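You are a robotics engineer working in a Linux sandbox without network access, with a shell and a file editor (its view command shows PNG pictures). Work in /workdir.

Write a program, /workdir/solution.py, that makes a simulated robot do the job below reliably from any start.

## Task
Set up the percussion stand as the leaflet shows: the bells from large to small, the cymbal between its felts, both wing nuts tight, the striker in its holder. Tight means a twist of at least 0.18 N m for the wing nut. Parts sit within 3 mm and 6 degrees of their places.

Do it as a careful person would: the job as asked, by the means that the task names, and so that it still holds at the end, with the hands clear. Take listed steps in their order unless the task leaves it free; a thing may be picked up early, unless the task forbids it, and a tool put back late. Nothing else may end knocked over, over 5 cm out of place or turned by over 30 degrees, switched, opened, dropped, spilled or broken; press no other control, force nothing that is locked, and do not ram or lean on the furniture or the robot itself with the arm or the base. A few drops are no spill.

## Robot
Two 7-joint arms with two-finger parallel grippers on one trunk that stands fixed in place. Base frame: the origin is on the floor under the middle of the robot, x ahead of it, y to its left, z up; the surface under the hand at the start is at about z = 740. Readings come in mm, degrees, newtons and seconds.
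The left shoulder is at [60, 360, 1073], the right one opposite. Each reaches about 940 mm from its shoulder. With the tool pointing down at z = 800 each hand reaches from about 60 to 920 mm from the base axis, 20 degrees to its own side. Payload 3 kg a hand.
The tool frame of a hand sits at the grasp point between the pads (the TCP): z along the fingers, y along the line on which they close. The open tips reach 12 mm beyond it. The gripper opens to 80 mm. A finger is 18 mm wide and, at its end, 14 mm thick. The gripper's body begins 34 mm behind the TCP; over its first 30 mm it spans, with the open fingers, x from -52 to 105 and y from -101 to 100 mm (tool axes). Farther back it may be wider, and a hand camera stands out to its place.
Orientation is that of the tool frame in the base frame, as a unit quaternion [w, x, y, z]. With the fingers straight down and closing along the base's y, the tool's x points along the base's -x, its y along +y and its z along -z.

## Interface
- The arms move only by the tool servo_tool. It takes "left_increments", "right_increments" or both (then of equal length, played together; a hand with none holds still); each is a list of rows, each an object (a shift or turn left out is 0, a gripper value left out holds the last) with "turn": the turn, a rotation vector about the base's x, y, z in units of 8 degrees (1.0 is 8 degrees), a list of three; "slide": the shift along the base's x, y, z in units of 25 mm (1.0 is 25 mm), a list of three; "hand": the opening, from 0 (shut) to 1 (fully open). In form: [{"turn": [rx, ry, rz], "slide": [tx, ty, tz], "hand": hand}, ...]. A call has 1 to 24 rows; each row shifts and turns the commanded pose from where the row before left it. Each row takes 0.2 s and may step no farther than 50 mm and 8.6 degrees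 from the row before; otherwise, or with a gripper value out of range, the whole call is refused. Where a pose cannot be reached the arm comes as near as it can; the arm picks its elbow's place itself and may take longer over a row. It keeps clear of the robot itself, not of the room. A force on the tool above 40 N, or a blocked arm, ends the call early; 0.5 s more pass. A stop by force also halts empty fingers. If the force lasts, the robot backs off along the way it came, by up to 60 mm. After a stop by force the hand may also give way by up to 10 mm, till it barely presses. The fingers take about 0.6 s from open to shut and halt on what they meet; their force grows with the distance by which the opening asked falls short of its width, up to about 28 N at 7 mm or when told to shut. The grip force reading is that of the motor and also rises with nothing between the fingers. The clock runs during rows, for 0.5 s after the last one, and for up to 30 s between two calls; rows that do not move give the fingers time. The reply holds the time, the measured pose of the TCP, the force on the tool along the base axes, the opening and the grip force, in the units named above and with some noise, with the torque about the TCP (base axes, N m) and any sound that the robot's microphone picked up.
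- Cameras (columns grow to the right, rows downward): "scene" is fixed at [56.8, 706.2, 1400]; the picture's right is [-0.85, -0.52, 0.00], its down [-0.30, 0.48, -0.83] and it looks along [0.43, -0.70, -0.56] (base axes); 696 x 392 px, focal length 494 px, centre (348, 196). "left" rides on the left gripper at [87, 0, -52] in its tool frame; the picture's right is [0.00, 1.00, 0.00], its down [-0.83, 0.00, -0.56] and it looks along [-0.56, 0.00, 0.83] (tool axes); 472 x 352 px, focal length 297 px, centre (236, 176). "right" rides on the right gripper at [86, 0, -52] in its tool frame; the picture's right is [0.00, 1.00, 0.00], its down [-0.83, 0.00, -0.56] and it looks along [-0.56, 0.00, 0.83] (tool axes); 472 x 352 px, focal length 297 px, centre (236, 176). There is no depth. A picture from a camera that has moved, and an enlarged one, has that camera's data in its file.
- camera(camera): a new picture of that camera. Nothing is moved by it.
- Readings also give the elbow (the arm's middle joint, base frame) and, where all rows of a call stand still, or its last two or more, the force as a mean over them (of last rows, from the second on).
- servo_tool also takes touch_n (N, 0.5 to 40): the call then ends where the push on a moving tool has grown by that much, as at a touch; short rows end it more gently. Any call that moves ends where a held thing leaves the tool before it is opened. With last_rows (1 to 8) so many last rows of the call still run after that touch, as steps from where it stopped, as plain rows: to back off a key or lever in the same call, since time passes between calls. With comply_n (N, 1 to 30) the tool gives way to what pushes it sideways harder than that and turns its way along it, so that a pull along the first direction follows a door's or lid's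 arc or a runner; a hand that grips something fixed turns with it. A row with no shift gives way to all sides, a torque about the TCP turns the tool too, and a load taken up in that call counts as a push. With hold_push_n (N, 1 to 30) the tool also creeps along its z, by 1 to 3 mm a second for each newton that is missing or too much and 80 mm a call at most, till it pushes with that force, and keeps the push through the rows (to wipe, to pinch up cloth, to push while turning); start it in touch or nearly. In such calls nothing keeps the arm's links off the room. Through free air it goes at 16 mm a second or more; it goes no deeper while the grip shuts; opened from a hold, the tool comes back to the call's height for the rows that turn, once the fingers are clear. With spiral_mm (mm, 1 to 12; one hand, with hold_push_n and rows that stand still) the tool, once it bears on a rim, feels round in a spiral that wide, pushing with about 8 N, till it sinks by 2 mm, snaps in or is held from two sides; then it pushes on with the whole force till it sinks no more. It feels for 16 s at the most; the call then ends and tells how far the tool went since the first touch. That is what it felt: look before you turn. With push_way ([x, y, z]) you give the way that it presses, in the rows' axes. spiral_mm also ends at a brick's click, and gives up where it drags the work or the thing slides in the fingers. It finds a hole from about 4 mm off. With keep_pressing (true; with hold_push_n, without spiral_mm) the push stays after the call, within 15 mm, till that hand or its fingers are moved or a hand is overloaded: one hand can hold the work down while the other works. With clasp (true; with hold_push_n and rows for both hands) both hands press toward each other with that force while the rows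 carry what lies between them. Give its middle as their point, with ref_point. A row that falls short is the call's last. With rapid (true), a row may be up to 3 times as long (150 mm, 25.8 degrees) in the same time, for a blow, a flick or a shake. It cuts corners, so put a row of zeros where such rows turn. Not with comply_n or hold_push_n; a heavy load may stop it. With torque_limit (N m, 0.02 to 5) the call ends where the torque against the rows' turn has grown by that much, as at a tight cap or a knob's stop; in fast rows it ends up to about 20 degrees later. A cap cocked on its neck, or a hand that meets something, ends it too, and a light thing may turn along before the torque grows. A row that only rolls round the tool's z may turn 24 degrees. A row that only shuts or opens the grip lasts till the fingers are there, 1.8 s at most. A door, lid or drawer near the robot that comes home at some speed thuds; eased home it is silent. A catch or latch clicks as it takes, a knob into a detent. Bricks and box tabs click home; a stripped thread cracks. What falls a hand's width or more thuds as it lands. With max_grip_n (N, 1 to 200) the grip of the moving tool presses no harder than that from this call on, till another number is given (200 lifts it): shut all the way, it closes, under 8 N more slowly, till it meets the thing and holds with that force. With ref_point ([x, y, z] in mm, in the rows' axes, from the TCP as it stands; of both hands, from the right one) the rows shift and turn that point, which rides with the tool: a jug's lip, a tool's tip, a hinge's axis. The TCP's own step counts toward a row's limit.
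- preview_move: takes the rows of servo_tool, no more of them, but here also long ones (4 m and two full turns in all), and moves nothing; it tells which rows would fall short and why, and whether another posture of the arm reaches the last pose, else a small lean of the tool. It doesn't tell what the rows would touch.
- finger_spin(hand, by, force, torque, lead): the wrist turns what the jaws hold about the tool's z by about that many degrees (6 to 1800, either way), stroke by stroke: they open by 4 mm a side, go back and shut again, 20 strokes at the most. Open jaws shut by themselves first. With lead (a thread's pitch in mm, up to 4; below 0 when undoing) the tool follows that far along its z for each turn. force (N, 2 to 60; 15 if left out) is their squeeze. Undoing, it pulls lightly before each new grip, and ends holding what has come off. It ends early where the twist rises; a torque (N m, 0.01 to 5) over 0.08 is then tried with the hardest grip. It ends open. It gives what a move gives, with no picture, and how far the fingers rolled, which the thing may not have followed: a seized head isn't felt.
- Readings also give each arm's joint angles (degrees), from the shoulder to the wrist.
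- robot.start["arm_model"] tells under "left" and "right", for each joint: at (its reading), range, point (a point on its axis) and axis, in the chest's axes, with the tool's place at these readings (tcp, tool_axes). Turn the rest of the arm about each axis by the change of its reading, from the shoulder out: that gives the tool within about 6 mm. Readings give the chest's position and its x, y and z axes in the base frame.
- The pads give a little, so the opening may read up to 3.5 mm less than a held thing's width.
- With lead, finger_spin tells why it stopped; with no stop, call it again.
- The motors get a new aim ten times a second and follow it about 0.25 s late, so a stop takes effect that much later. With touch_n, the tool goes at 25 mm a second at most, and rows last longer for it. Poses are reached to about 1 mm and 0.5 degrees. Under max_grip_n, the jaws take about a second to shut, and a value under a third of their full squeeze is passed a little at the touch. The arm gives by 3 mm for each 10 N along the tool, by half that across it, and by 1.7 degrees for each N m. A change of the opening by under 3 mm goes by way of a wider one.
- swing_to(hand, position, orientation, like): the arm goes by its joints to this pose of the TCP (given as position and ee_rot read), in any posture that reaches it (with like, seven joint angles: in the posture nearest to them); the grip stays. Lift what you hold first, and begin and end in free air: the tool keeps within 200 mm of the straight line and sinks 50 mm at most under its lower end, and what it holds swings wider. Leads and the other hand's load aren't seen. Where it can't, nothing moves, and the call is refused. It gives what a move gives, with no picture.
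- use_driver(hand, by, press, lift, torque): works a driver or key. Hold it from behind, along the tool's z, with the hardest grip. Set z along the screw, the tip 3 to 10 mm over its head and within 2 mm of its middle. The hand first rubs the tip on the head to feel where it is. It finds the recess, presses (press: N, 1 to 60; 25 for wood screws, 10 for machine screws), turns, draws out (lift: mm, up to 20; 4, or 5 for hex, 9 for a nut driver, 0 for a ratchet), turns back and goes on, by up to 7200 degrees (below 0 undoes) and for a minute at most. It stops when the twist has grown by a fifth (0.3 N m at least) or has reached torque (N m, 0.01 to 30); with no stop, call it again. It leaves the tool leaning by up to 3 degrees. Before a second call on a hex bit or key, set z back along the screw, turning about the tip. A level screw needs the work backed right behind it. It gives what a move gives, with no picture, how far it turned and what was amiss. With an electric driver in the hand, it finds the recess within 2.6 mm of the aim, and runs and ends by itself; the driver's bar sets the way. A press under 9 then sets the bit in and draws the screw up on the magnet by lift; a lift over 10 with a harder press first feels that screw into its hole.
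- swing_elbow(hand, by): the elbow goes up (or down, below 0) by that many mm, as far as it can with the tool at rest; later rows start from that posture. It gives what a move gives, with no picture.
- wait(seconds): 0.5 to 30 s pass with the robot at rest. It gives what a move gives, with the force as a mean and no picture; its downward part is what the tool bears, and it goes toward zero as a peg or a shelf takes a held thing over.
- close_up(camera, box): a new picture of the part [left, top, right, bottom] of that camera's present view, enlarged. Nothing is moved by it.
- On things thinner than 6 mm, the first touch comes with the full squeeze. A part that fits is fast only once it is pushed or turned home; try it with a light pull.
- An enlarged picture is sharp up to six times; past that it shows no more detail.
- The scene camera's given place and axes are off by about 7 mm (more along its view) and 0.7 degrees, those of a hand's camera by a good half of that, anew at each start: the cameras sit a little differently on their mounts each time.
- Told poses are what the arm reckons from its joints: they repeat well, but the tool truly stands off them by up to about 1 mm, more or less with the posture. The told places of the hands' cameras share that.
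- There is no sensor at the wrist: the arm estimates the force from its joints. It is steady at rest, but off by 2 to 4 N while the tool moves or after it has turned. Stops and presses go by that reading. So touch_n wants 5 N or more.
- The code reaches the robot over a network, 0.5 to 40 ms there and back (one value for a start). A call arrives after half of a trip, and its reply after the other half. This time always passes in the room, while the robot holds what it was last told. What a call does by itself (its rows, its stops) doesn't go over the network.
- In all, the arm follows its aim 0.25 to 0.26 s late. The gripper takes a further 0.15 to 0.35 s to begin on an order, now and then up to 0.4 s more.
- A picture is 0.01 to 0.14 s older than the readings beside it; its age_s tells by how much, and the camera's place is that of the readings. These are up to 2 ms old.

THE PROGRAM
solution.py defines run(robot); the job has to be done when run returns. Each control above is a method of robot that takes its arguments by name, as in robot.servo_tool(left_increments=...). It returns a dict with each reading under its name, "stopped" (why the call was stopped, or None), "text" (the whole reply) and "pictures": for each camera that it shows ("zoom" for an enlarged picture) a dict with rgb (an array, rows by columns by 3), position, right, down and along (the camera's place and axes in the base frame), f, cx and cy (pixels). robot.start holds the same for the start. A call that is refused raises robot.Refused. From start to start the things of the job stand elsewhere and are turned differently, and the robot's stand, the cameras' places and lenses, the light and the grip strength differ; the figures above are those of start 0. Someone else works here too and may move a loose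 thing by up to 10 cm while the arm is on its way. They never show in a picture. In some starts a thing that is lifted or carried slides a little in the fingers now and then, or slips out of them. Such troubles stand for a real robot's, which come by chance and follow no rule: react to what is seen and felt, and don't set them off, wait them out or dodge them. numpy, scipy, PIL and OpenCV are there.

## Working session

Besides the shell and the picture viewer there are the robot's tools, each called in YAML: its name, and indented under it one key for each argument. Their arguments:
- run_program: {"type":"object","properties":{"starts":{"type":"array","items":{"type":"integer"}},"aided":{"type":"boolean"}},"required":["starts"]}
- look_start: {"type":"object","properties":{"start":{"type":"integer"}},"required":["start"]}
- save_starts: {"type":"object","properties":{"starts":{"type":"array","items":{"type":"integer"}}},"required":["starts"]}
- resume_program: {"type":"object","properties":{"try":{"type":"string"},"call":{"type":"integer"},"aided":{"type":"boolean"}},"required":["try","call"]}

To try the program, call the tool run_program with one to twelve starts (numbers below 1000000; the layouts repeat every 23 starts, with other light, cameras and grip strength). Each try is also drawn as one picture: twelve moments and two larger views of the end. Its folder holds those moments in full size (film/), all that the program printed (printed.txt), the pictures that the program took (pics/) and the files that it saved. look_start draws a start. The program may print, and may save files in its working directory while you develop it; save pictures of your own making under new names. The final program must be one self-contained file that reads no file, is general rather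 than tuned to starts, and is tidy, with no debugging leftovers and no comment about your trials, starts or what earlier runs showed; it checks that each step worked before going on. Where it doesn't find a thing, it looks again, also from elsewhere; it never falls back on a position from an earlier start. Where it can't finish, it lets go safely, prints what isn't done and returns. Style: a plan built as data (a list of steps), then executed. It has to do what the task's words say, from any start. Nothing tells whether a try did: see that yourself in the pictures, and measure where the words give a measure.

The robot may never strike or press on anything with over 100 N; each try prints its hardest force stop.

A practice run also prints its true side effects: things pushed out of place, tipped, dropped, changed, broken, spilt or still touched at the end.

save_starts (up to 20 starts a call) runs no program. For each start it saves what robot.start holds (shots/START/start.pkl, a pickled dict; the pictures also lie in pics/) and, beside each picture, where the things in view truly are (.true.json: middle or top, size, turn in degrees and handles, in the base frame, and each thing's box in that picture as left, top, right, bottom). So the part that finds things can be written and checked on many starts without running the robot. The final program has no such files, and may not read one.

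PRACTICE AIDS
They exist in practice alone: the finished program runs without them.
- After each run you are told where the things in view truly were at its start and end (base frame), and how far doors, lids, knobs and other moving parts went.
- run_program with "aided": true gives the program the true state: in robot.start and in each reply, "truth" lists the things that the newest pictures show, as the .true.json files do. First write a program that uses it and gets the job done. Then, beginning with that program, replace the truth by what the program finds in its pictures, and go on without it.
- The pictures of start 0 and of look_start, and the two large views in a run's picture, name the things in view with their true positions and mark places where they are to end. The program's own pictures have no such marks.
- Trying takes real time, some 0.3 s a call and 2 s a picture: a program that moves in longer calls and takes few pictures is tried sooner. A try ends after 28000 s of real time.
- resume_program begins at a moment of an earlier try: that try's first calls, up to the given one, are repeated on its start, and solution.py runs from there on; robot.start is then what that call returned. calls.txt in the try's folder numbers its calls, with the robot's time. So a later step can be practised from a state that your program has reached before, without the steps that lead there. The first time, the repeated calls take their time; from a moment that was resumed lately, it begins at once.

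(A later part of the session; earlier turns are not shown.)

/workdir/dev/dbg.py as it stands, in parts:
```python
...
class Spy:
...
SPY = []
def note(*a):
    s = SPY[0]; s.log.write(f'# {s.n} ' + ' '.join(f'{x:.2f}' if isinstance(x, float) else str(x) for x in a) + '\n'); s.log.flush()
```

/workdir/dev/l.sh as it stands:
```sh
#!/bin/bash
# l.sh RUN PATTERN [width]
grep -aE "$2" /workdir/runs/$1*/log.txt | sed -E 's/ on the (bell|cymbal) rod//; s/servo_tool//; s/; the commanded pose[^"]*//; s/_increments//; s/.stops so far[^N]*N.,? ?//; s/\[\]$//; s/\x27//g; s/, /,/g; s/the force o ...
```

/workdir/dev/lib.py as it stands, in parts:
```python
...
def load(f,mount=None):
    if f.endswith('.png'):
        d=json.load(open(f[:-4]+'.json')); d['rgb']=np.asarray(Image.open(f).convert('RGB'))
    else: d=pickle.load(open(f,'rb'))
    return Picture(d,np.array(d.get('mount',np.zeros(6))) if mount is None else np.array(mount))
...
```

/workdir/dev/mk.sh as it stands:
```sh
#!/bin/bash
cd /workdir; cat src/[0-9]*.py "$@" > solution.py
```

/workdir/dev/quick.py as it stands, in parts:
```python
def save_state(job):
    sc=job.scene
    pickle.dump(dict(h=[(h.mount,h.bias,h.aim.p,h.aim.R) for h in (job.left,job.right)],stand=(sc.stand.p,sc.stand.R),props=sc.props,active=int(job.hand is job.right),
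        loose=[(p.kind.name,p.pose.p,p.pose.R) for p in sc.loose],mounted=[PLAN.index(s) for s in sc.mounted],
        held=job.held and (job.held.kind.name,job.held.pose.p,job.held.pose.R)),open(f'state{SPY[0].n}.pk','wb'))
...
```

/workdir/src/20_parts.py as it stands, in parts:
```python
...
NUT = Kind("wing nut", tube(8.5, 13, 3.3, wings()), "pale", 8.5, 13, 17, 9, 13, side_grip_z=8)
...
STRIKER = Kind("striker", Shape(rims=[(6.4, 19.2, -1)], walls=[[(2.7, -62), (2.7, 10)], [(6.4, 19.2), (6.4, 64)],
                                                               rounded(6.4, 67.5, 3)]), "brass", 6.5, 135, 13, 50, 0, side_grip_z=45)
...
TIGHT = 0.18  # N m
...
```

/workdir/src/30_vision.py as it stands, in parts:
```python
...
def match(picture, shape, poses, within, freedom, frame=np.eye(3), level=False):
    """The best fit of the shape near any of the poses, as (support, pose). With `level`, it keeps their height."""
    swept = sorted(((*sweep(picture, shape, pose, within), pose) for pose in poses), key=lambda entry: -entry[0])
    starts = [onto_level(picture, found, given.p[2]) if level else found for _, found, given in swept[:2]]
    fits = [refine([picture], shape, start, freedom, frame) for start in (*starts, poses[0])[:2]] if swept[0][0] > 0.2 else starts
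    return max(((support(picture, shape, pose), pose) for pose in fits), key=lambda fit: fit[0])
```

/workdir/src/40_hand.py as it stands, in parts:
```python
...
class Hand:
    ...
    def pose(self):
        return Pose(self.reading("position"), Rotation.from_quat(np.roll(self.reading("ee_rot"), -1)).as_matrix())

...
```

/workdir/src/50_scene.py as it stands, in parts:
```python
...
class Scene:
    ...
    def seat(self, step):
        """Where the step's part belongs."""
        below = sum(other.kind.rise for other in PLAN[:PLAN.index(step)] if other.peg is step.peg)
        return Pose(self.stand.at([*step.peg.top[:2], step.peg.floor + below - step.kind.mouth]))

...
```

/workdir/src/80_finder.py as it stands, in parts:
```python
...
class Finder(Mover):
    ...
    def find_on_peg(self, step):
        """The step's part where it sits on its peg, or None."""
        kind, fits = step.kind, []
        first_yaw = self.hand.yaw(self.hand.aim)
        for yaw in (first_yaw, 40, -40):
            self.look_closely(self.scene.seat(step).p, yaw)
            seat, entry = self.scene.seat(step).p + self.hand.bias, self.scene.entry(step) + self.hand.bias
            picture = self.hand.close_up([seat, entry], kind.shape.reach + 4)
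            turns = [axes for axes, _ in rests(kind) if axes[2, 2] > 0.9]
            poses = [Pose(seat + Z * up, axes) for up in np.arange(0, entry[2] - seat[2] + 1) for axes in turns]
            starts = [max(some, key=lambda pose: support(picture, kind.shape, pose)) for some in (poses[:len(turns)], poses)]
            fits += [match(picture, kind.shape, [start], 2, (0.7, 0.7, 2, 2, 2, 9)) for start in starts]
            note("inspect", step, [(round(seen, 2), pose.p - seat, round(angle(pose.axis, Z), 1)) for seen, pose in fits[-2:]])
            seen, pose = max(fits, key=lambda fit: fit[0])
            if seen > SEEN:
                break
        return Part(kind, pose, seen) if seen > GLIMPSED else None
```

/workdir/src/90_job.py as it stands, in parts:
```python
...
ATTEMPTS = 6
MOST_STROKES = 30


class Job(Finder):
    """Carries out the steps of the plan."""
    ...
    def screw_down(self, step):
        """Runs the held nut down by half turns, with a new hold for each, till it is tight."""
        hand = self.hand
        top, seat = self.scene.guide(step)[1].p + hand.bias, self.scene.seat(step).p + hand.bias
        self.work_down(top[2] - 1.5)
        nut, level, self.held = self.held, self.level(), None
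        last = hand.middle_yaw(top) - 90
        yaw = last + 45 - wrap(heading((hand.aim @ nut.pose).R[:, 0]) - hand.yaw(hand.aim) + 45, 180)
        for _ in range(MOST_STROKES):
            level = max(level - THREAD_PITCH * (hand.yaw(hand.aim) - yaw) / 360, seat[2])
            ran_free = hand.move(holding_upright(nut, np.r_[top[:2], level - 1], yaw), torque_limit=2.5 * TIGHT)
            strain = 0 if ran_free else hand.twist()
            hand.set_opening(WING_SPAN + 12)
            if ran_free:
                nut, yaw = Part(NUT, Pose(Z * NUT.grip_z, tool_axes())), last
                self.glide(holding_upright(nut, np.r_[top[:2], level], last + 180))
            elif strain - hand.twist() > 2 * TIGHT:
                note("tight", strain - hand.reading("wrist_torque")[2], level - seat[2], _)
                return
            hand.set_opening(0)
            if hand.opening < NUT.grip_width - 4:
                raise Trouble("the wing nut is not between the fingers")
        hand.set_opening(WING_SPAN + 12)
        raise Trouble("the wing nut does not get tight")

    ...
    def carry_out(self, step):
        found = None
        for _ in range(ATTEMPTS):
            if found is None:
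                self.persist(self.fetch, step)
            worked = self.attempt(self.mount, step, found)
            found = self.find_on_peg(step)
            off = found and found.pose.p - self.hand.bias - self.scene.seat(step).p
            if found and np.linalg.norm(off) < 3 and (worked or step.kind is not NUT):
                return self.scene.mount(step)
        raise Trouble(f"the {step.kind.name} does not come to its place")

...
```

```bash
cd /workdir && dev/l.sh 018 '^(2[5-9]|[56][0-9]|7[0-9]|8[0-9]|9[0-2]) ' 170 | sed -E 's/,torque_limit: [0-9.]*/ TL/; s/t=[0-9.]* //; s/J=\[([^,]*,){6}/J7=[/' | grep -E 'TL|o=5' | grep -v '{left: 23} ' | tail -32
```

```text
25  {left: 7 TL} p=[540.9,-28.2,859.7] o=38.1 g=28.1 F=[-2.7,7.8,2.2] T=[-0.34,0.01,0.22] J7=[-26] 
26  {left: 1} p=[540.9,-28.1,859.7] o=51.0 g=0.0 F=[-1.2,2.3,-0.9] T=[-0.19,-0.01,0.17] J7=[-26] 
27  {left: 12} p=[540.3,-29.8,860.0] o=51.0 g=0.0 F=[-0.1,-2.8,0.8] T=[0.16,-0.24,-0.3] J7=[55] 
29  {left: 23 TL} p=[541.2,-28.6,859.5] o=16.2 g=28.2 F=[-2.5,8.5,-4.9] T=[-0.52,0.25,0.42] J7=[-74] [stopped i
52  {left: 7 TL} p=[541.8,-28.7,857.3] o=16.2 g=27.9 F=[7.7,-0.6,0.2] T=[0.02,0.28,0.01] J7=[-108] 
53  {left: 1} p=[541.8,-28.8,857.2] o=50.2 g=0.0 F=[0.7,-0.2,-0.5] T=[0.04,0.14,-0.06] J7=[-108] 
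56  {left: 23 TL} p=[540.8,-28.9,856.9] o=16.2 g=28.3 F=[-0.6,11.2,2.0] T=[-0.95,0.07,0.13] J7=[-108] 
57  {left: 1} p=[540.8,-28.9,856.9] o=50.2 g=0.2 F=[-3.9,11.2,-2.6] T=[-0.89,0.2,0.26] J7=[-108] 
60  {left: 23 TL} p=[540.7,-28.5,854.9] o=16.2 g=27.9 F=[0.2,8.7,-3.9] T=[-0.68,0.39,0.56] J7=[-53] [stopped in 
62  {left: 1} p=[540.7,-28.5,854.9] o=50.2 g=0.0 F=[-0.5,8.7,-4.5] T=[-0.62,0.42,0.48] J7=[-53] 
65  {left: 8 TL} p=[541.1,-28.8,855.0] o=16.2 g=27.9 F=[4.6,-1.8,-1.2] T=[-0.12,-0.06,-0.01] J7=[-108] 
66  {left: 1} p=[541.0,-28.9,854.9] o=50.2 g=0.1 F=[-0.3,2.0,-1.5] T=[-0.22,0.08,-0.01] J7=[-109] 
69  {left: 23 TL} p=[540.3,-28.4,855.7] o=16.2 g=28.0 F=[-4.4,5.3,-1.7] T=[-0.33,-0.18,0.3] J7=[-36] [stopped in
71  {left: 1} p=[540.3,-28.4,855.7] o=50.2 g=0.0 F=[-4.4,5.7,-2.3] T=[-0.36,-0.12,0.33] J7=[-36] 
74  {left: 11 TL} p=[540.9,-28.8,855.4] o=16.2 g=28.1 F=[-1.2,4.1,2.0] T=[-0.28,0.23,0.16] J7=[-109] 
75  {left: 1} p=[540.9,-28.9,854.6] o=50.2 g=0.0 F=[-0.9,3.5,-0.9] T=[-0.37,0.17,0.07] J7=[-109] 
78  {left: 23 TL} p=[540.5,-29.0,854.9] o=16.2 g=27.0 F=[-2.7,9.3,-3.5] T=[-0.69,0.05,0.34] J7=[-49] [stopped in
80  {left: 1} p=[540.5,-29.0,854.9] o=50.2 g=0.1 F=[-3.7,10.3,-3.1] T=[-0.62,0.05,0.42] J7=[-49] 
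83  {left: 9 TL} p=[540.5,-28.8,854.9] o=16.2 g=28.4 F=[1.1,-1.6,0.8] T=[-0.14,-0.03,-0.04] J7=[-110] 
84  {left: 1} p=[539.9,-27.8,853.7] o=50.2 g=0.0 F=[-0.6,0.3,-0.3] T=[-0.08,-0.17,0.09] J7=[-110] 
87  {left: 23 TL} p=[540.9,-28.3,854.0] o=16.2 g=28.5 F=[-1.4,10.0,-2.0] T=[-0.79,0.48,0.4] J7=[-77] [stopped in
89  {left: 1} p=[540.9,-28.3,853.9] o=50.2 g=0.1 F=[-2.9,8.7,-3.8] T=[-0.51,0.32,0.33] J7=[-77] 
92  {left: 5 TL} p=[541.1,-28.7,854.0] o=16.2 g=27.7 F=[3.5,-1.5,1.3] T=[-0.12,-0.06,-0.03] J7=[-110] 
```

```bash
cd /workdir && cat > dev/tq.py <<'E'
import re,sys,glob
L=[l for l in open(glob.glob(f'/workdir/runs/{sys.argv[1]}*/log.txt')[0]) if 'servo' in l]
def g(l): return float(re.search(r'T=\[.*?, .*?, (.*?)\]',l)[1]),int(re.search(r'J=\[.*?(-?\d+)\]',l)[1]),float(re.search(r' o=(\S+)',l)[1])
out=[]
for a,b,c in zip(L,L[1:],L[2:]):
    if 'torque_limit' in b:
        A,B,C=g(a),g(b),g(c); out.append(f"{A[1]}>{B[1]}{'!' if 'stopped' in b else ''} {A[0]:.2f}/{B[0]:.2f}/{C[0]:.2f}".replace('0.','.')+(f' o{B[2]}' if B[2]>16.6 else ''))
print(' | '.join(out))
E
python dev/tq.py 018
```

```text
22>-26 .20/.22/.17 o38.1 | 55>-74! -.29/.42/.45 | -74>-108 .51/-.07/-.13 | 55>-14! -.52/.51/.45 | -14>-108 .47/-.09/.00 | 54>-61! -.46/.31/.31 | -61>-108 .37/.01/-.06 | 54>-108 -.19/.13/.26 | 54>-53! -.27/.56/.48 | -53>-108 .44/-.01/-.01 | 54>-36! -.45/.30/.33 | -36>-109 .27/.16/.07 | 53>-49! -.26/.34/.42 | -49>-110 .35/-.04/.09 | 53>-77! -.35/.40/.33 | -77>-110 .49/-.03/-.10 | 52>-47! -.50/.26/.29 | -47>-110 .25/.03/.04 | 52>-110 -.15/.18/.17 | 51>-96! -.09/.34/.15 | -96>-110 .12/.45/.25 | 51>-109! -.04/.33/.41 | -109>-109 .36/-.03/-.02 | 51>6! -.47/.14/.04 | 5>-3! .07/.32/.20 | -3>-47! .27/.13/.00 | -47>-54! .01/.32/.11 | -54>-61! .16/-.06/-.03 | -61>-66! .01/.02/-.15 | -66>-69!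 -.17/.46/.20 | 39>-27 .06/.29/.17 | 52>-41! .12/.29/.10 | -41>-51! .12/.13/.10 | -51>-57! .15/.29/.01 | -57>-65! .06/.11/-.01 | -65>-69! -.01/.27/.18 | -69>-75! .23/.06/-.18 | -75>-80! -.10/.28/.03 | -80>-84! -.04/.24/-.05 | -84>-89! .00/.25/.19 | -89>-92! .15/.13/-.13 | -93>-96! -.07/.40/.08 | -96>-98! .18/-.05/-.09 | -98>-101! .01/.08/-.07 | -101>-103! -.04/.33/.01 | -103>-104! .19/.28/-.04 | -104>-105! -.04/.15/-.02 | -106>-107! .03/.22/.08 | -106>-108! .19/.25/.10 | -107>-108! .14/.25/.20 | -108>-109! .25/.32/.14 | -109>-110 .28/.34/-.27 | 51>49! -.20/.10/-.13 | 49>45! -.12/.37/.16 | 45>43! .14/.10/-.02 | 43>39! .16/.11/-.18 | 39>37! -.15/.29/.15 | 37>34! .16/.17/-.03 | 34>31! .05/.40/.24 | 30>29! .27/.28/-.13 | 60>31! -.06/.26/.22 | 31>29! .30/.35/-.15 | 28>27! .05/.41/-.01 | 27>27! .28/.53/-.10 | 26>25! .24/.39/.02 | 25>24! .28/.41/.12 | 24>23! .19/.52/.19 | 23>22! .31/.43/-.05 | 22>21! .17/.37/.12 | 20>20! .52/.24/-.17 | 19>19! .18/.29/-.21
```

```bash
cd /workdir && python - <<'E'
p='src/90_job.py'; s=open(p).read()
s=s.replace("MOST_STROKES = 30\n","MOST_STROKES = 45\nSTOP_TORQUE = 0.7  # N m; the arm's reading of it wanders by a good part of this while it turns\nTORQUE_DOUBT = 0.24  # N m; the most by which it is off at rest\n")
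s=s.replace("torque_limit=2.5 * TIGHT","torque_limit=STOP_TORQUE").replace("> 2 * TIGHT:","> TIGHT + TORQUE_DOUBT:")
s=s.replace('''            off = found and found.pose.p - self.hand.bias - self.scene.seat(step).p
            if found and np.linalg.norm(off) < 3 and (worked or step.kind is not NUT):''','''            home = found and abs((found.pose.p - self.hand.bias - self.scene.seat(step).p)[2]) < 3
            if home and (worked or step.kind is not NUT):''')
open(p,'w').write(s)
p='src/80_finder.py'; s=open(p).read()
s=s.replace('''            fits += [match(picture, kind.shape, [start], 2, (0.7, 0.7, 2, 2, 2, 9)) for start in starts]''','''            play = 6 if kind is STRIKER else 2
            fits += [match(picture, kind.shape, [start], play, (play / 3, play / 3, 2, 2, 2, 9), level=True) for start in starts]''')
open(p,'w').write(s)
E
cat > dev/full.py <<'E'

_run=run; _co=Job.carry_out; _init=Job.__init__
def _co2(job,step):
    note('cpu',_time.process_time(),_time.strftime('%H:%M:%S')); save_state(job); _co(job,step)
def _init2(job,robot):
    _init(job,robot); robot.hands={h.side:h for h in job.hands}
Job.carry_out=_co2; Job.__init__=_init2
@quiet
def run(robot):
    robot=Spy(robot); SPY.append(robot); _run(robot)
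E
dev/mk.sh dev/dbg.py dev/quick.py dev/full.py
```

```text
(no output)
```

run_program:
  starts: [2,16,19]

```text
start 2: the program ran to its end; ended at 73 s after 91 calls; force stops 0; side effects: none; picture: runs/019_start2/film.png
truly, at the start (base frame, mm): bell spacer middle [834.0, 210.0, 758.0], turned -32.0 degrees; cup bell middle [665.0, 235.0, 757.0], turned 90.0 degrees; bell spacer middle [502.0, 187.0, 747.0], turned 80.0 degrees; cup bell middle [570.0, 145.0, 757.0], turned 90.0 degrees; bell spacer middle [525.0, 244.0, 758.0], turned -81.0 degrees; cup bell middle [760.0, 235.0, 757.0], turned 90.0 degrees; bell spacer middle [523.0, -109.0, 758.0], turned 54.0 degrees; cup bell middle [584.0, 232.0, 757.0], turned -143.0 degrees; bell spacer middle [666.0, 109.0, 758.0], turned 173.0 degrees; cup bell middle [660.0, 155.0, 757.0], turned 90.0 degrees; seat washer middle [640.0, -220.0, 754.0], turned 90.0 degrees; cymbal sleeve middle [655.0, -178.0, 760.0], turned -74.0 degrees; cymbal felt middle [565.0, -225.0, 754.0], turned 90.0 degrees; china cymbal middle [760.0, -252.0, 760.0], turned 90.0 degrees; cymbal felt middle [565.0, -290.0, 754.0], turned 90.0 degrees; bell striker middle [814.0, 167.0, 820.0], turned 90.0 degrees
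truly, at the end (base frame, mm): bell spacer middle [834.0, 210.0, 758.0], turned -32.0 degrees; cup bell middle [665.0, 235.0, 757.0], turned 90.0 degrees; bell spacer middle [502.0, 187.0, 747.0], turned 80.0 degrees; cup bell middle [570.0, 145.0, 757.0], turned 90.0 degrees; bell spacer middle [525.0, 244.0, 758.0], turned -81.0 degrees; cup bell middle [760.0, 235.0, 757.0], turned 90.0 degrees; bell spacer middle [523.0, -109.0, 758.0], turned 54.0 degrees; cup bell middle [584.0, 232.0, 757.0], turned -143.0 degrees; bell spacer middle [666.0, 109.0, 758.0], turned 173.0 degrees; cup bell middle [660.0, 155.0, 757.0], turned 90.0 degrees; seat washer middle [640.0, -220.0, 754.0], turned 90.0 degrees; cymbal sleeve middle [655.0, -178.0, 760.0], turned -74.0 degrees; cymbal felt middle [565.0, -225.0, 754.0], turned 90.0 degrees; china cymbal middle [760.0, -252.0, 760.0], turned 90.0 degrees; cymbal felt middle [565.0, -290.0, 754.0], turned 90.0 degrees; bell striker middle [814.0, 167.0, 820.0], turned 90.0 degrees

start 16: the program ran to its end; ended at 313 s after 255 calls; force stops 0; side effects: none; picture: runs/019_start16/film.png
truly, at the start (base frame, mm): bell spacer middle [663.0, 225.0, 758.0], turned -98.0 degrees; cup bell middle [665.0, 385.0, 757.0], turned 90.0 degrees; bell spacer middle [501.0, 20.0, 750.0], turned 100.0 degrees; cup bell middle [559.0, 310.0, 757.0], turned -79.0 degrees; bell spacer middle [607.0, -23.0, 758.0], turned 148.0 degrees; cup bell middle [760.0, 385.0, 757.0], turned 90.0 degrees; bell spacer middle [659.0, -167.0, 758.0], turned -34.0 degrees; cup bell middle [570.0, 385.0, 757.0], turned 90.0 degrees; bell spacer middle [655.0, 20.0, 758.0], turned -45.0 degrees; cup bell middle [660.0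, 305.0, 757.0], turned 90.0 degrees; seat washer middle [640.0, -70.0, 754.0], turned 90.0 degrees; cymbal sleeve middle [816.0, 57.0, 760.0], turned 22.0 degrees; cymbal felt middle [565.0, -75.0, 754.0], turned 90.0 degrees; china cymbal middle [760.0, -102.0, 760.0], turned 90.0 degrees; cymbal felt middle [565.0, -140.0, 754.0], turned 90.0 degrees; bell striker middle [814.0, 317.0, 820.0], turned 90.0 degrees
truly, at the end (base frame, mm): bell spacer middle [663.0, 225.0, 758.0], turned -98.0 degrees; cup bell middle [665.0, 385.0, 757.0], turned 90.0 degrees; bell spacer middle [501.0, 20.0, 750.0], turned 100.0 degrees; cup bell middle [559.0, 310.0, 757.0], turned -79.0 degrees; bell spacer middle [607.0, -23.0, 758.0], turned 148.0 degrees; cup bell middle [760.0, 385.0, 757.0], turned 90.0 degrees; bell spacer middle [659.0, -167.0, 758.0], turned -34.0 degrees; cup bell middle [570.0, 385.0, 757.0], turned 90.0 degrees; bell spacer middle [655.0, 20.0, 758.0], turned -45.0 degrees; cup bell middle [660.0, 305.0, 757.0], turned 90.0 degrees; seat washer middle [640.0, -70.0, 754.0], turned 90.0 degrees; cymbal sleeve middle [816.0, 57.0, 760.0], turned 22.0 degrees; cymbal felt middle [565.0, -75.0, 754.0], turned 90.0 degrees; china cymbal middle [760.0, -102.0, 760.0], turned 90.0 degrees; cymbal felt middle [565.0, -140.0, 754.0], turned 90.0 degrees; bell striker middle [814.0, 317.0, 820.0], turned 90.0 degrees
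Setback: too few views show the stand.
Setback: too few views show the stand.
Setback: too few views show the stand.
Setback: too few views show the stand.
Setback: the arm fell short.
Setback: the arm fell short.
Stopped: it failed again and again.
Not done: spacer on the bell rod.
Not done: 58 mm bell on the bell rod.
Not done: spacer on the bell rod.
Not done: 53 mm bell on the bell rod.
Not done: spacer on the bell rod.
Not done: 48 mm bell on the bell rod.
Not done: spacer on the bell rod.
Not done: 43 mm bell on the bell rod.
Not done: spacer on the bell rod.
Not done: 38 mm bell on the bell rod.
Not done: wing nut on the bell rod.
Not done: seat washer on the cymbal rod.
Not done: sleeve on the cymbal rod.
Not done: felt on the cymbal rod.
Not done: cymbal on the cymbal rod.
Not done: felt on the cymbal rod.
Not done: wing nut on the cymbal rod.
Not done: striker on the holder.

start 19: the program ran to its end; ended at 73 s after 68 calls; force stops 0; side effects: none; picture: runs/019_start19/film.png
truly, at the start (base frame, mm): bell spacer middle [349.0, 441.0, 747.0], turned -88.0 degrees; cup bell middle [530.0, 445.0, 757.0], turned 59.0 degrees; bell spacer middle [352.0, 103.0, 747.0], turned -73.0 degrees; cup bell middle [420.0, 345.0, 757.0], turned 90.0 degrees; bell spacer middle [385.0, 61.0, 758.0], turned 150.0 degrees; cup bell middle [610.0, 435.0, 757.0], turned 90.0 degrees; bell spacer middle [476.0, 304.0, 758.0], turned 63.0 degrees; cup bell middle [420.0, 435.0, 757.0], turned 90.0 degrees; bell spacer middle [354.0, -20.0, 750.0], turned 98.0 degrees; cup bell middle [510.0, 355.0, 757.0], turned 90.0 degrees; seat washer middle [490.0, -20.0, 754.0], turned 90.0 degrees; cymbal sleeve middle [395.0, -129.0, 760.0], turned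 112.0 degrees; cymbal felt middle [415.0, -25.0, 754.0], turned 90.0 degrees; china cymbal middle [610.0, -52.0, 760.0], turned 90.0 degrees; cymbal felt middle [415.0, -90.0, 754.0], turned 90.0 degrees; bell striker middle [664.0, 367.0, 820.0], turned 90.0 degrees
truly, at the end (base frame, mm): bell spacer middle [349.0, 441.0, 747.0], turned -88.0 degrees; cup bell middle [530.0, 445.0, 757.0], turned 59.0 degrees; bell spacer middle [352.0, 103.0, 747.0], turned -73.0 degrees; cup bell middle [420.0, 345.0, 757.0], turned 90.0 degrees; bell spacer middle [385.0, 61.0, 758.0], turned 150.0 degrees; cup bell middle [610.0, 435.0, 757.0], turned 90.0 degrees; bell spacer middle [476.0, 304.0, 758.0], turned 63.0 degrees; cup bell middle [420.0, 435.0, 757.0], turned 90.0 degrees; bell spacer middle [354.0, -20.0, 750.0], turned 98.0 degrees; cup bell middle [510.0, 355.0, 757.0], turned 90.0 degrees; seat washer middle [490.0, -20.0, 754.0], turned 90.0 degrees; cymbal sleeve middle [395.0, -129.0, 760.0], turned 112.0 degrees; cymbal felt middle [415.0, -25.0, 754.0], turned 90.0 degrees; china cymbal middle [610.0, -52.0, 760.0], turned 90.0 degrees; cymbal felt middle [415.0, -90.0, 754.0], turned 90.0 degrees; bell striker middle [664.0, 367.0, 820.0], turned 90.0 degrees
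```

```bash
cd /workdir; for r in runs/019*; do echo $r; dev/l.sh ${r#runs/} '^#.*(CRASH|tight|SETB|set down|stand at)' 300 | head -14; dev/l.sh ${r#runs/} ' cpu ' | sed -n '1p;$p'; done
```

```text
runs/019_start16
# 43 SETBACK too few views show the stand
# 85 SETBACK too few views show the stand
# 127 SETBACK too few views show the stand
# 170 SETBACK too few views show the stand
# 210 SETBACK the arm fell short
# 252 SETBACK the arm fell short
runs/019_start19
# 61 stand at [590.73 191.24 748.98] -0.07 [-1.63  0.41 -1.79] [0.39 0.12 0.  ] [0.39 0.23 0.  ]
# 68 CRASH File "solution.py",line 1436,in attempt | action(*arguments) | File "solution.py",line 1161,in survey | if not self.all_found(kinds) and flat(place - target) < 300 and not scene.explains(place,whole.eye): | AttributeError: Scene object has no attribute explains | 
runs/019_start2
# 84 stand at [740.97  -9.64 747.09] -0.28 [-0.12 -0.1  -0.28] [ 2.46  0.17 -0.  ] [ 2.45 -0.38  0.  ]
# 91 CRASH File "solution.py",line 1436,in attempt | action(*arguments) | File "solution.py",line 1161,in survey | if not self.all_found(kinds) and flat(place - target) < 300 and not scene.explains(place,whole.eye): | AttributeError: Scene object has no attribute explains | 
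```

```bash
cd /workdir && dev/l.sh 019_start16 '^(20[7-9]|210|# 20[0-9]|# 210|# 3[0-9]) ' 260 | tail -9; dev/l.sh 019_start2 '^# .*(mount|resync|stand )' 200 | uniq -w 20; python - <<'E'
import pickle; d=pickle.load(open('/workdir/shots/0/start.pkl','rb')); print(d['arm_model']['left']['range'],d['arm_model']['right']['range'])
E
```

```text
# 202 mount left [ 0.31 -0.04 -0.06  3.3  -2.51 11.45] [740.31 251.01 778.55] [0.22 0.16 0.15 0.09 0.21 0.1  0.08] [0.84 0.86 0.81 0.81 0.84 0.84 0.85]
# 202 mount left [ 0.31 -0.04 -0.06  3.3  -2.51 11.45] [740.31 251.01 778.55] [0.22 0.15 0.15 0.09 0.21 0.1  0.08] [0.84 0.86 0.81 0.81 0.84 0.84 0.85]
# 202 mount left [ 0.31 -0.04 -0.06  3.3  -2.51 11.45] [740.31 251.01 778.55] [0.22 0.16 0.15 0.09 0.21 0.1  0.08] [0.84 0.86 0.81 0.81 0.84 0.84 0.85]
207  {right: 13} t=252.8 p=[672.5,-3.7,923.8] o=79.9 g=0.0 F=[1.7,0.3,-0.9] T=[0.09,0.29,-0.04] J=[163,-64,-109,82,-61,76,81] 
208 wait {seconds: 0.5} 
209 close_up {camera: right,box: [300,138,460,257]}
210  {right: 8} t=255.0 p=[681.7,6.5,924.6] o=79.9 g=0.0 F=[0.6,-1.1,-1.2] T=[0.05,0.14,0.0] J=[163,-81,-92,77,-80,89,76] [right hand out of reach,approached as far as the arm can: row 3 (row 3: joint 1 at its end (1 is at the shoulder); short by 15.0 mm and 8
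# 210 resync [-43.88 -57.01  -2.56] [-0.23 -0.05 37.88]
# 210 SETBACK the arm fell short
# 11 stand 0.82 [745.36 105.69 776.62] 0.56
# 12 stand 0.37 [667.45 117.43 775.65] 0
# 13 stand 0.60 [641.47  27.56 722.73] 0.43
# 14 stand 0.49 [584.89 237.62 774.96] 0
# 15 stand 0.41 [651.31 240.45 778.76] 0
# 16 stand 0.31 [535.88 -86.91 774.48] 0
# 17 stand 0.41 [651.26 240.82 777.45] 0
# 18 stand 0.29 [751.16 -87.4  771.8 ] 0
# 19 stand 0.62 [820.21 168.39 766.55] 0.38
# 20 stand 0.62 [820.19 168.39 766.51] 0.38
# 21 stand 0.23 [830.85 210.43 770.93] 0
# 22 stand 0.41 [662.73 160.7  779.83] 0
# 30 stand 0.46 [529.94 253.25 778.22] 0
# 31 stand 0.37 [658.94 166.17 767.07] 0
# 32 stand 0.26 [659.28 165.8  766.16] 0
# 33 stand 0.32 [588.26 237.57 756.88] 0
# 34 stand 0.30 [587.91 238.09 759.35] 0
# 35 stand 0.30 [678.61 421.81 779.44] 0
# 36 stand 0.26 [680.22 423.11 773.78] 0
# 37 stand 0.33 [608.99 469.2  773.03] 0
# 38 stand 0.25 [643.66 452.4  779.34] 0
# 39 stand 0.25 [515.36 207.37 781.36] 0
# 40 stand 0.32 [609.98 470.56 768.25] 0
# 41 stand 0.27 [663.09 436.18 781.48] 0
# 49 stand 0.81 [746.66 105.15 775.77] 0.70
# 65 mount left [ 0.2   0.46  0.26  0.07 -4.3  -3.02] [741.4  102.28 777.9 ] [0.42 0.39 0.06 0.1  0.16] [0.83 0.74 0.82 0.83 0.82]
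# 84 mount right [ 0.09 -0.2  -0.21 -3.21  2.98  0.56] [740.36 -79.58 828.98] [0.32 0.37 0.18 0.3  0.18 0.24] [0.67 0.71 0.72 0.65 0.6  0.61]
# 84 mount right [-0.01 -0.33 -0.3  -3.8   3.03  0.82] [740.49 -79.7  828.51] [0.27 0.2  0.12 0.08 0.13 0.31] [0.67 0.71 0.71 0.65 0.61 0.61]
# 84 stand at [740.97  -9.64 747.09] -0.28 [-0.12 -0.1  -0.28] [ 2.46  0.17 -0.  ] [ 2.45 -0.38  0.  ]
[[-164.0, 164.0], [-99.0, 99.0], [-164.0, 164.0], [6.0, 174.0], [-164.0, 164.0], [-33.0, 179.0], [-209.0, 119.0]] [[-164.0, 164.0], [-99.0, 99.0], [-164.0, 164.0], [6.0, 174.0], [-164.0, 164.0], [-33.0, 179.0], [-209.0, 119.0]]
```

```bash
cd /workdir && dev/l.sh 019_start16 '\{.right_inc' 260 | sed -E 's/ +\{.* p=/ /; s/ o=.* J=/ /; s/\.[0-9]//g' | cut -c1-60 | paste -sd'|' | cut -c1-1100; echo;  dev/l.sh 019_start16 '\{.left_inc' 260 | sed -E 's/ +\{.* p=/ /; s/ o=.* J=/ /; s/\.[0-9]//g' | cut -c1-60 | sed -n '1,12p;50,53p' | paste -sd'|'
```

```text
3 [408,-551,1103] [-9,-29,-17,141,-9,66,4] |35 [680,-21,924] [20,32,8,98,2,39,-31] |38 [671,-3,921] [38,37,-10,87,7,56,49] |41 [725,63,926] [33,57,-1,51,1,71,9] |45 [409,-550,1103] [3,-31,-27,141,-15,67,9] |77 [681,-23,925] [32,31,-5,98,13,40,-38] |80 [671,-5,923] [48,39,-23,87,17,57,43] |83 [725,61,926] [38,57,-12,51,11,71,6] |87 [410,-550,1103] [15,-35,-38,140,-22,70,15] |119 [682,-21,926] [43,33,-17,97,23,42,-44] |122 [672,-4,924] [56,42,-34,86,26,59,38] |125 [726,62,928] [44,59,-24,50,21,73,2] |129 [410,-549,1104] [26,-41,-46,139,-29,74,22] |161 [682,-20,927] [56,37,-33,95,35,46,-51] |164 [672,-3,925] [66,48,-48,84,38,64,32] |165 [672,-3,922] [66,49,-48,84,39,64,32] |168 [726,64,927] [49,62,-35,48,32,76,0] |172 [410,-550,1103] [35,-49,-52,139,-37,79,29] |204 [682,-20,926] [160,-51,-120,94,-47,51,-4] |207 [672,-3,923] [163,-64,-109,82,-61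,76,81] |210 [681,6,924] [163,-81,-92,77,-80,89,76] [right hand out o|212 [410,-550,1102] [61,-81,-56,135,-59,106,48] |246 [681,-21,926] [150,-82,-91,92,-83,76,6] |249 [672,-3,923] [161,-77,-95,82,-76,86,84] |252 [681,6,923] [163,-81,-91,77,-81,90

4 [677,181,1113] [9,39,7,52,2,113,17] |13 [755,248,940] [5,46,4,65,0,83,9] |16 [678,158,935] [6,28,14,99,-12,57,-33] |19 [795,308,927] [-6,43,14,76,-11,61,-65] |22 [603,343,923] [-14,8,15,135,9,26,-41] |25 [751,249,938] [5,29,4,101,-6,37,14] |28 [603,283,923] [10,12,-2,126,0,41,53] |31 [695,248,928] [6,25,4,104,-2,49,11] |34 [409,550,1102] [-14,-28,-13,141,-6,66,2] |46 [676,178,1124] [10,40,7,48,2,115,17] |55 [755,249,930] [5,47,4,66,0,81,10] |58 [678,165,925] [5,29,14,100,-12,56,-33] |230 [790,317,927] [-11,43,20,78,-16,60,-62] |233 [587,352,926] [-23,6,23,138,9,26,-42] |236 [749,249,928] [0,30,10,101,-12,37,18] |239 [604,280,922] [3,12,4,126,-1,41,55] 
```

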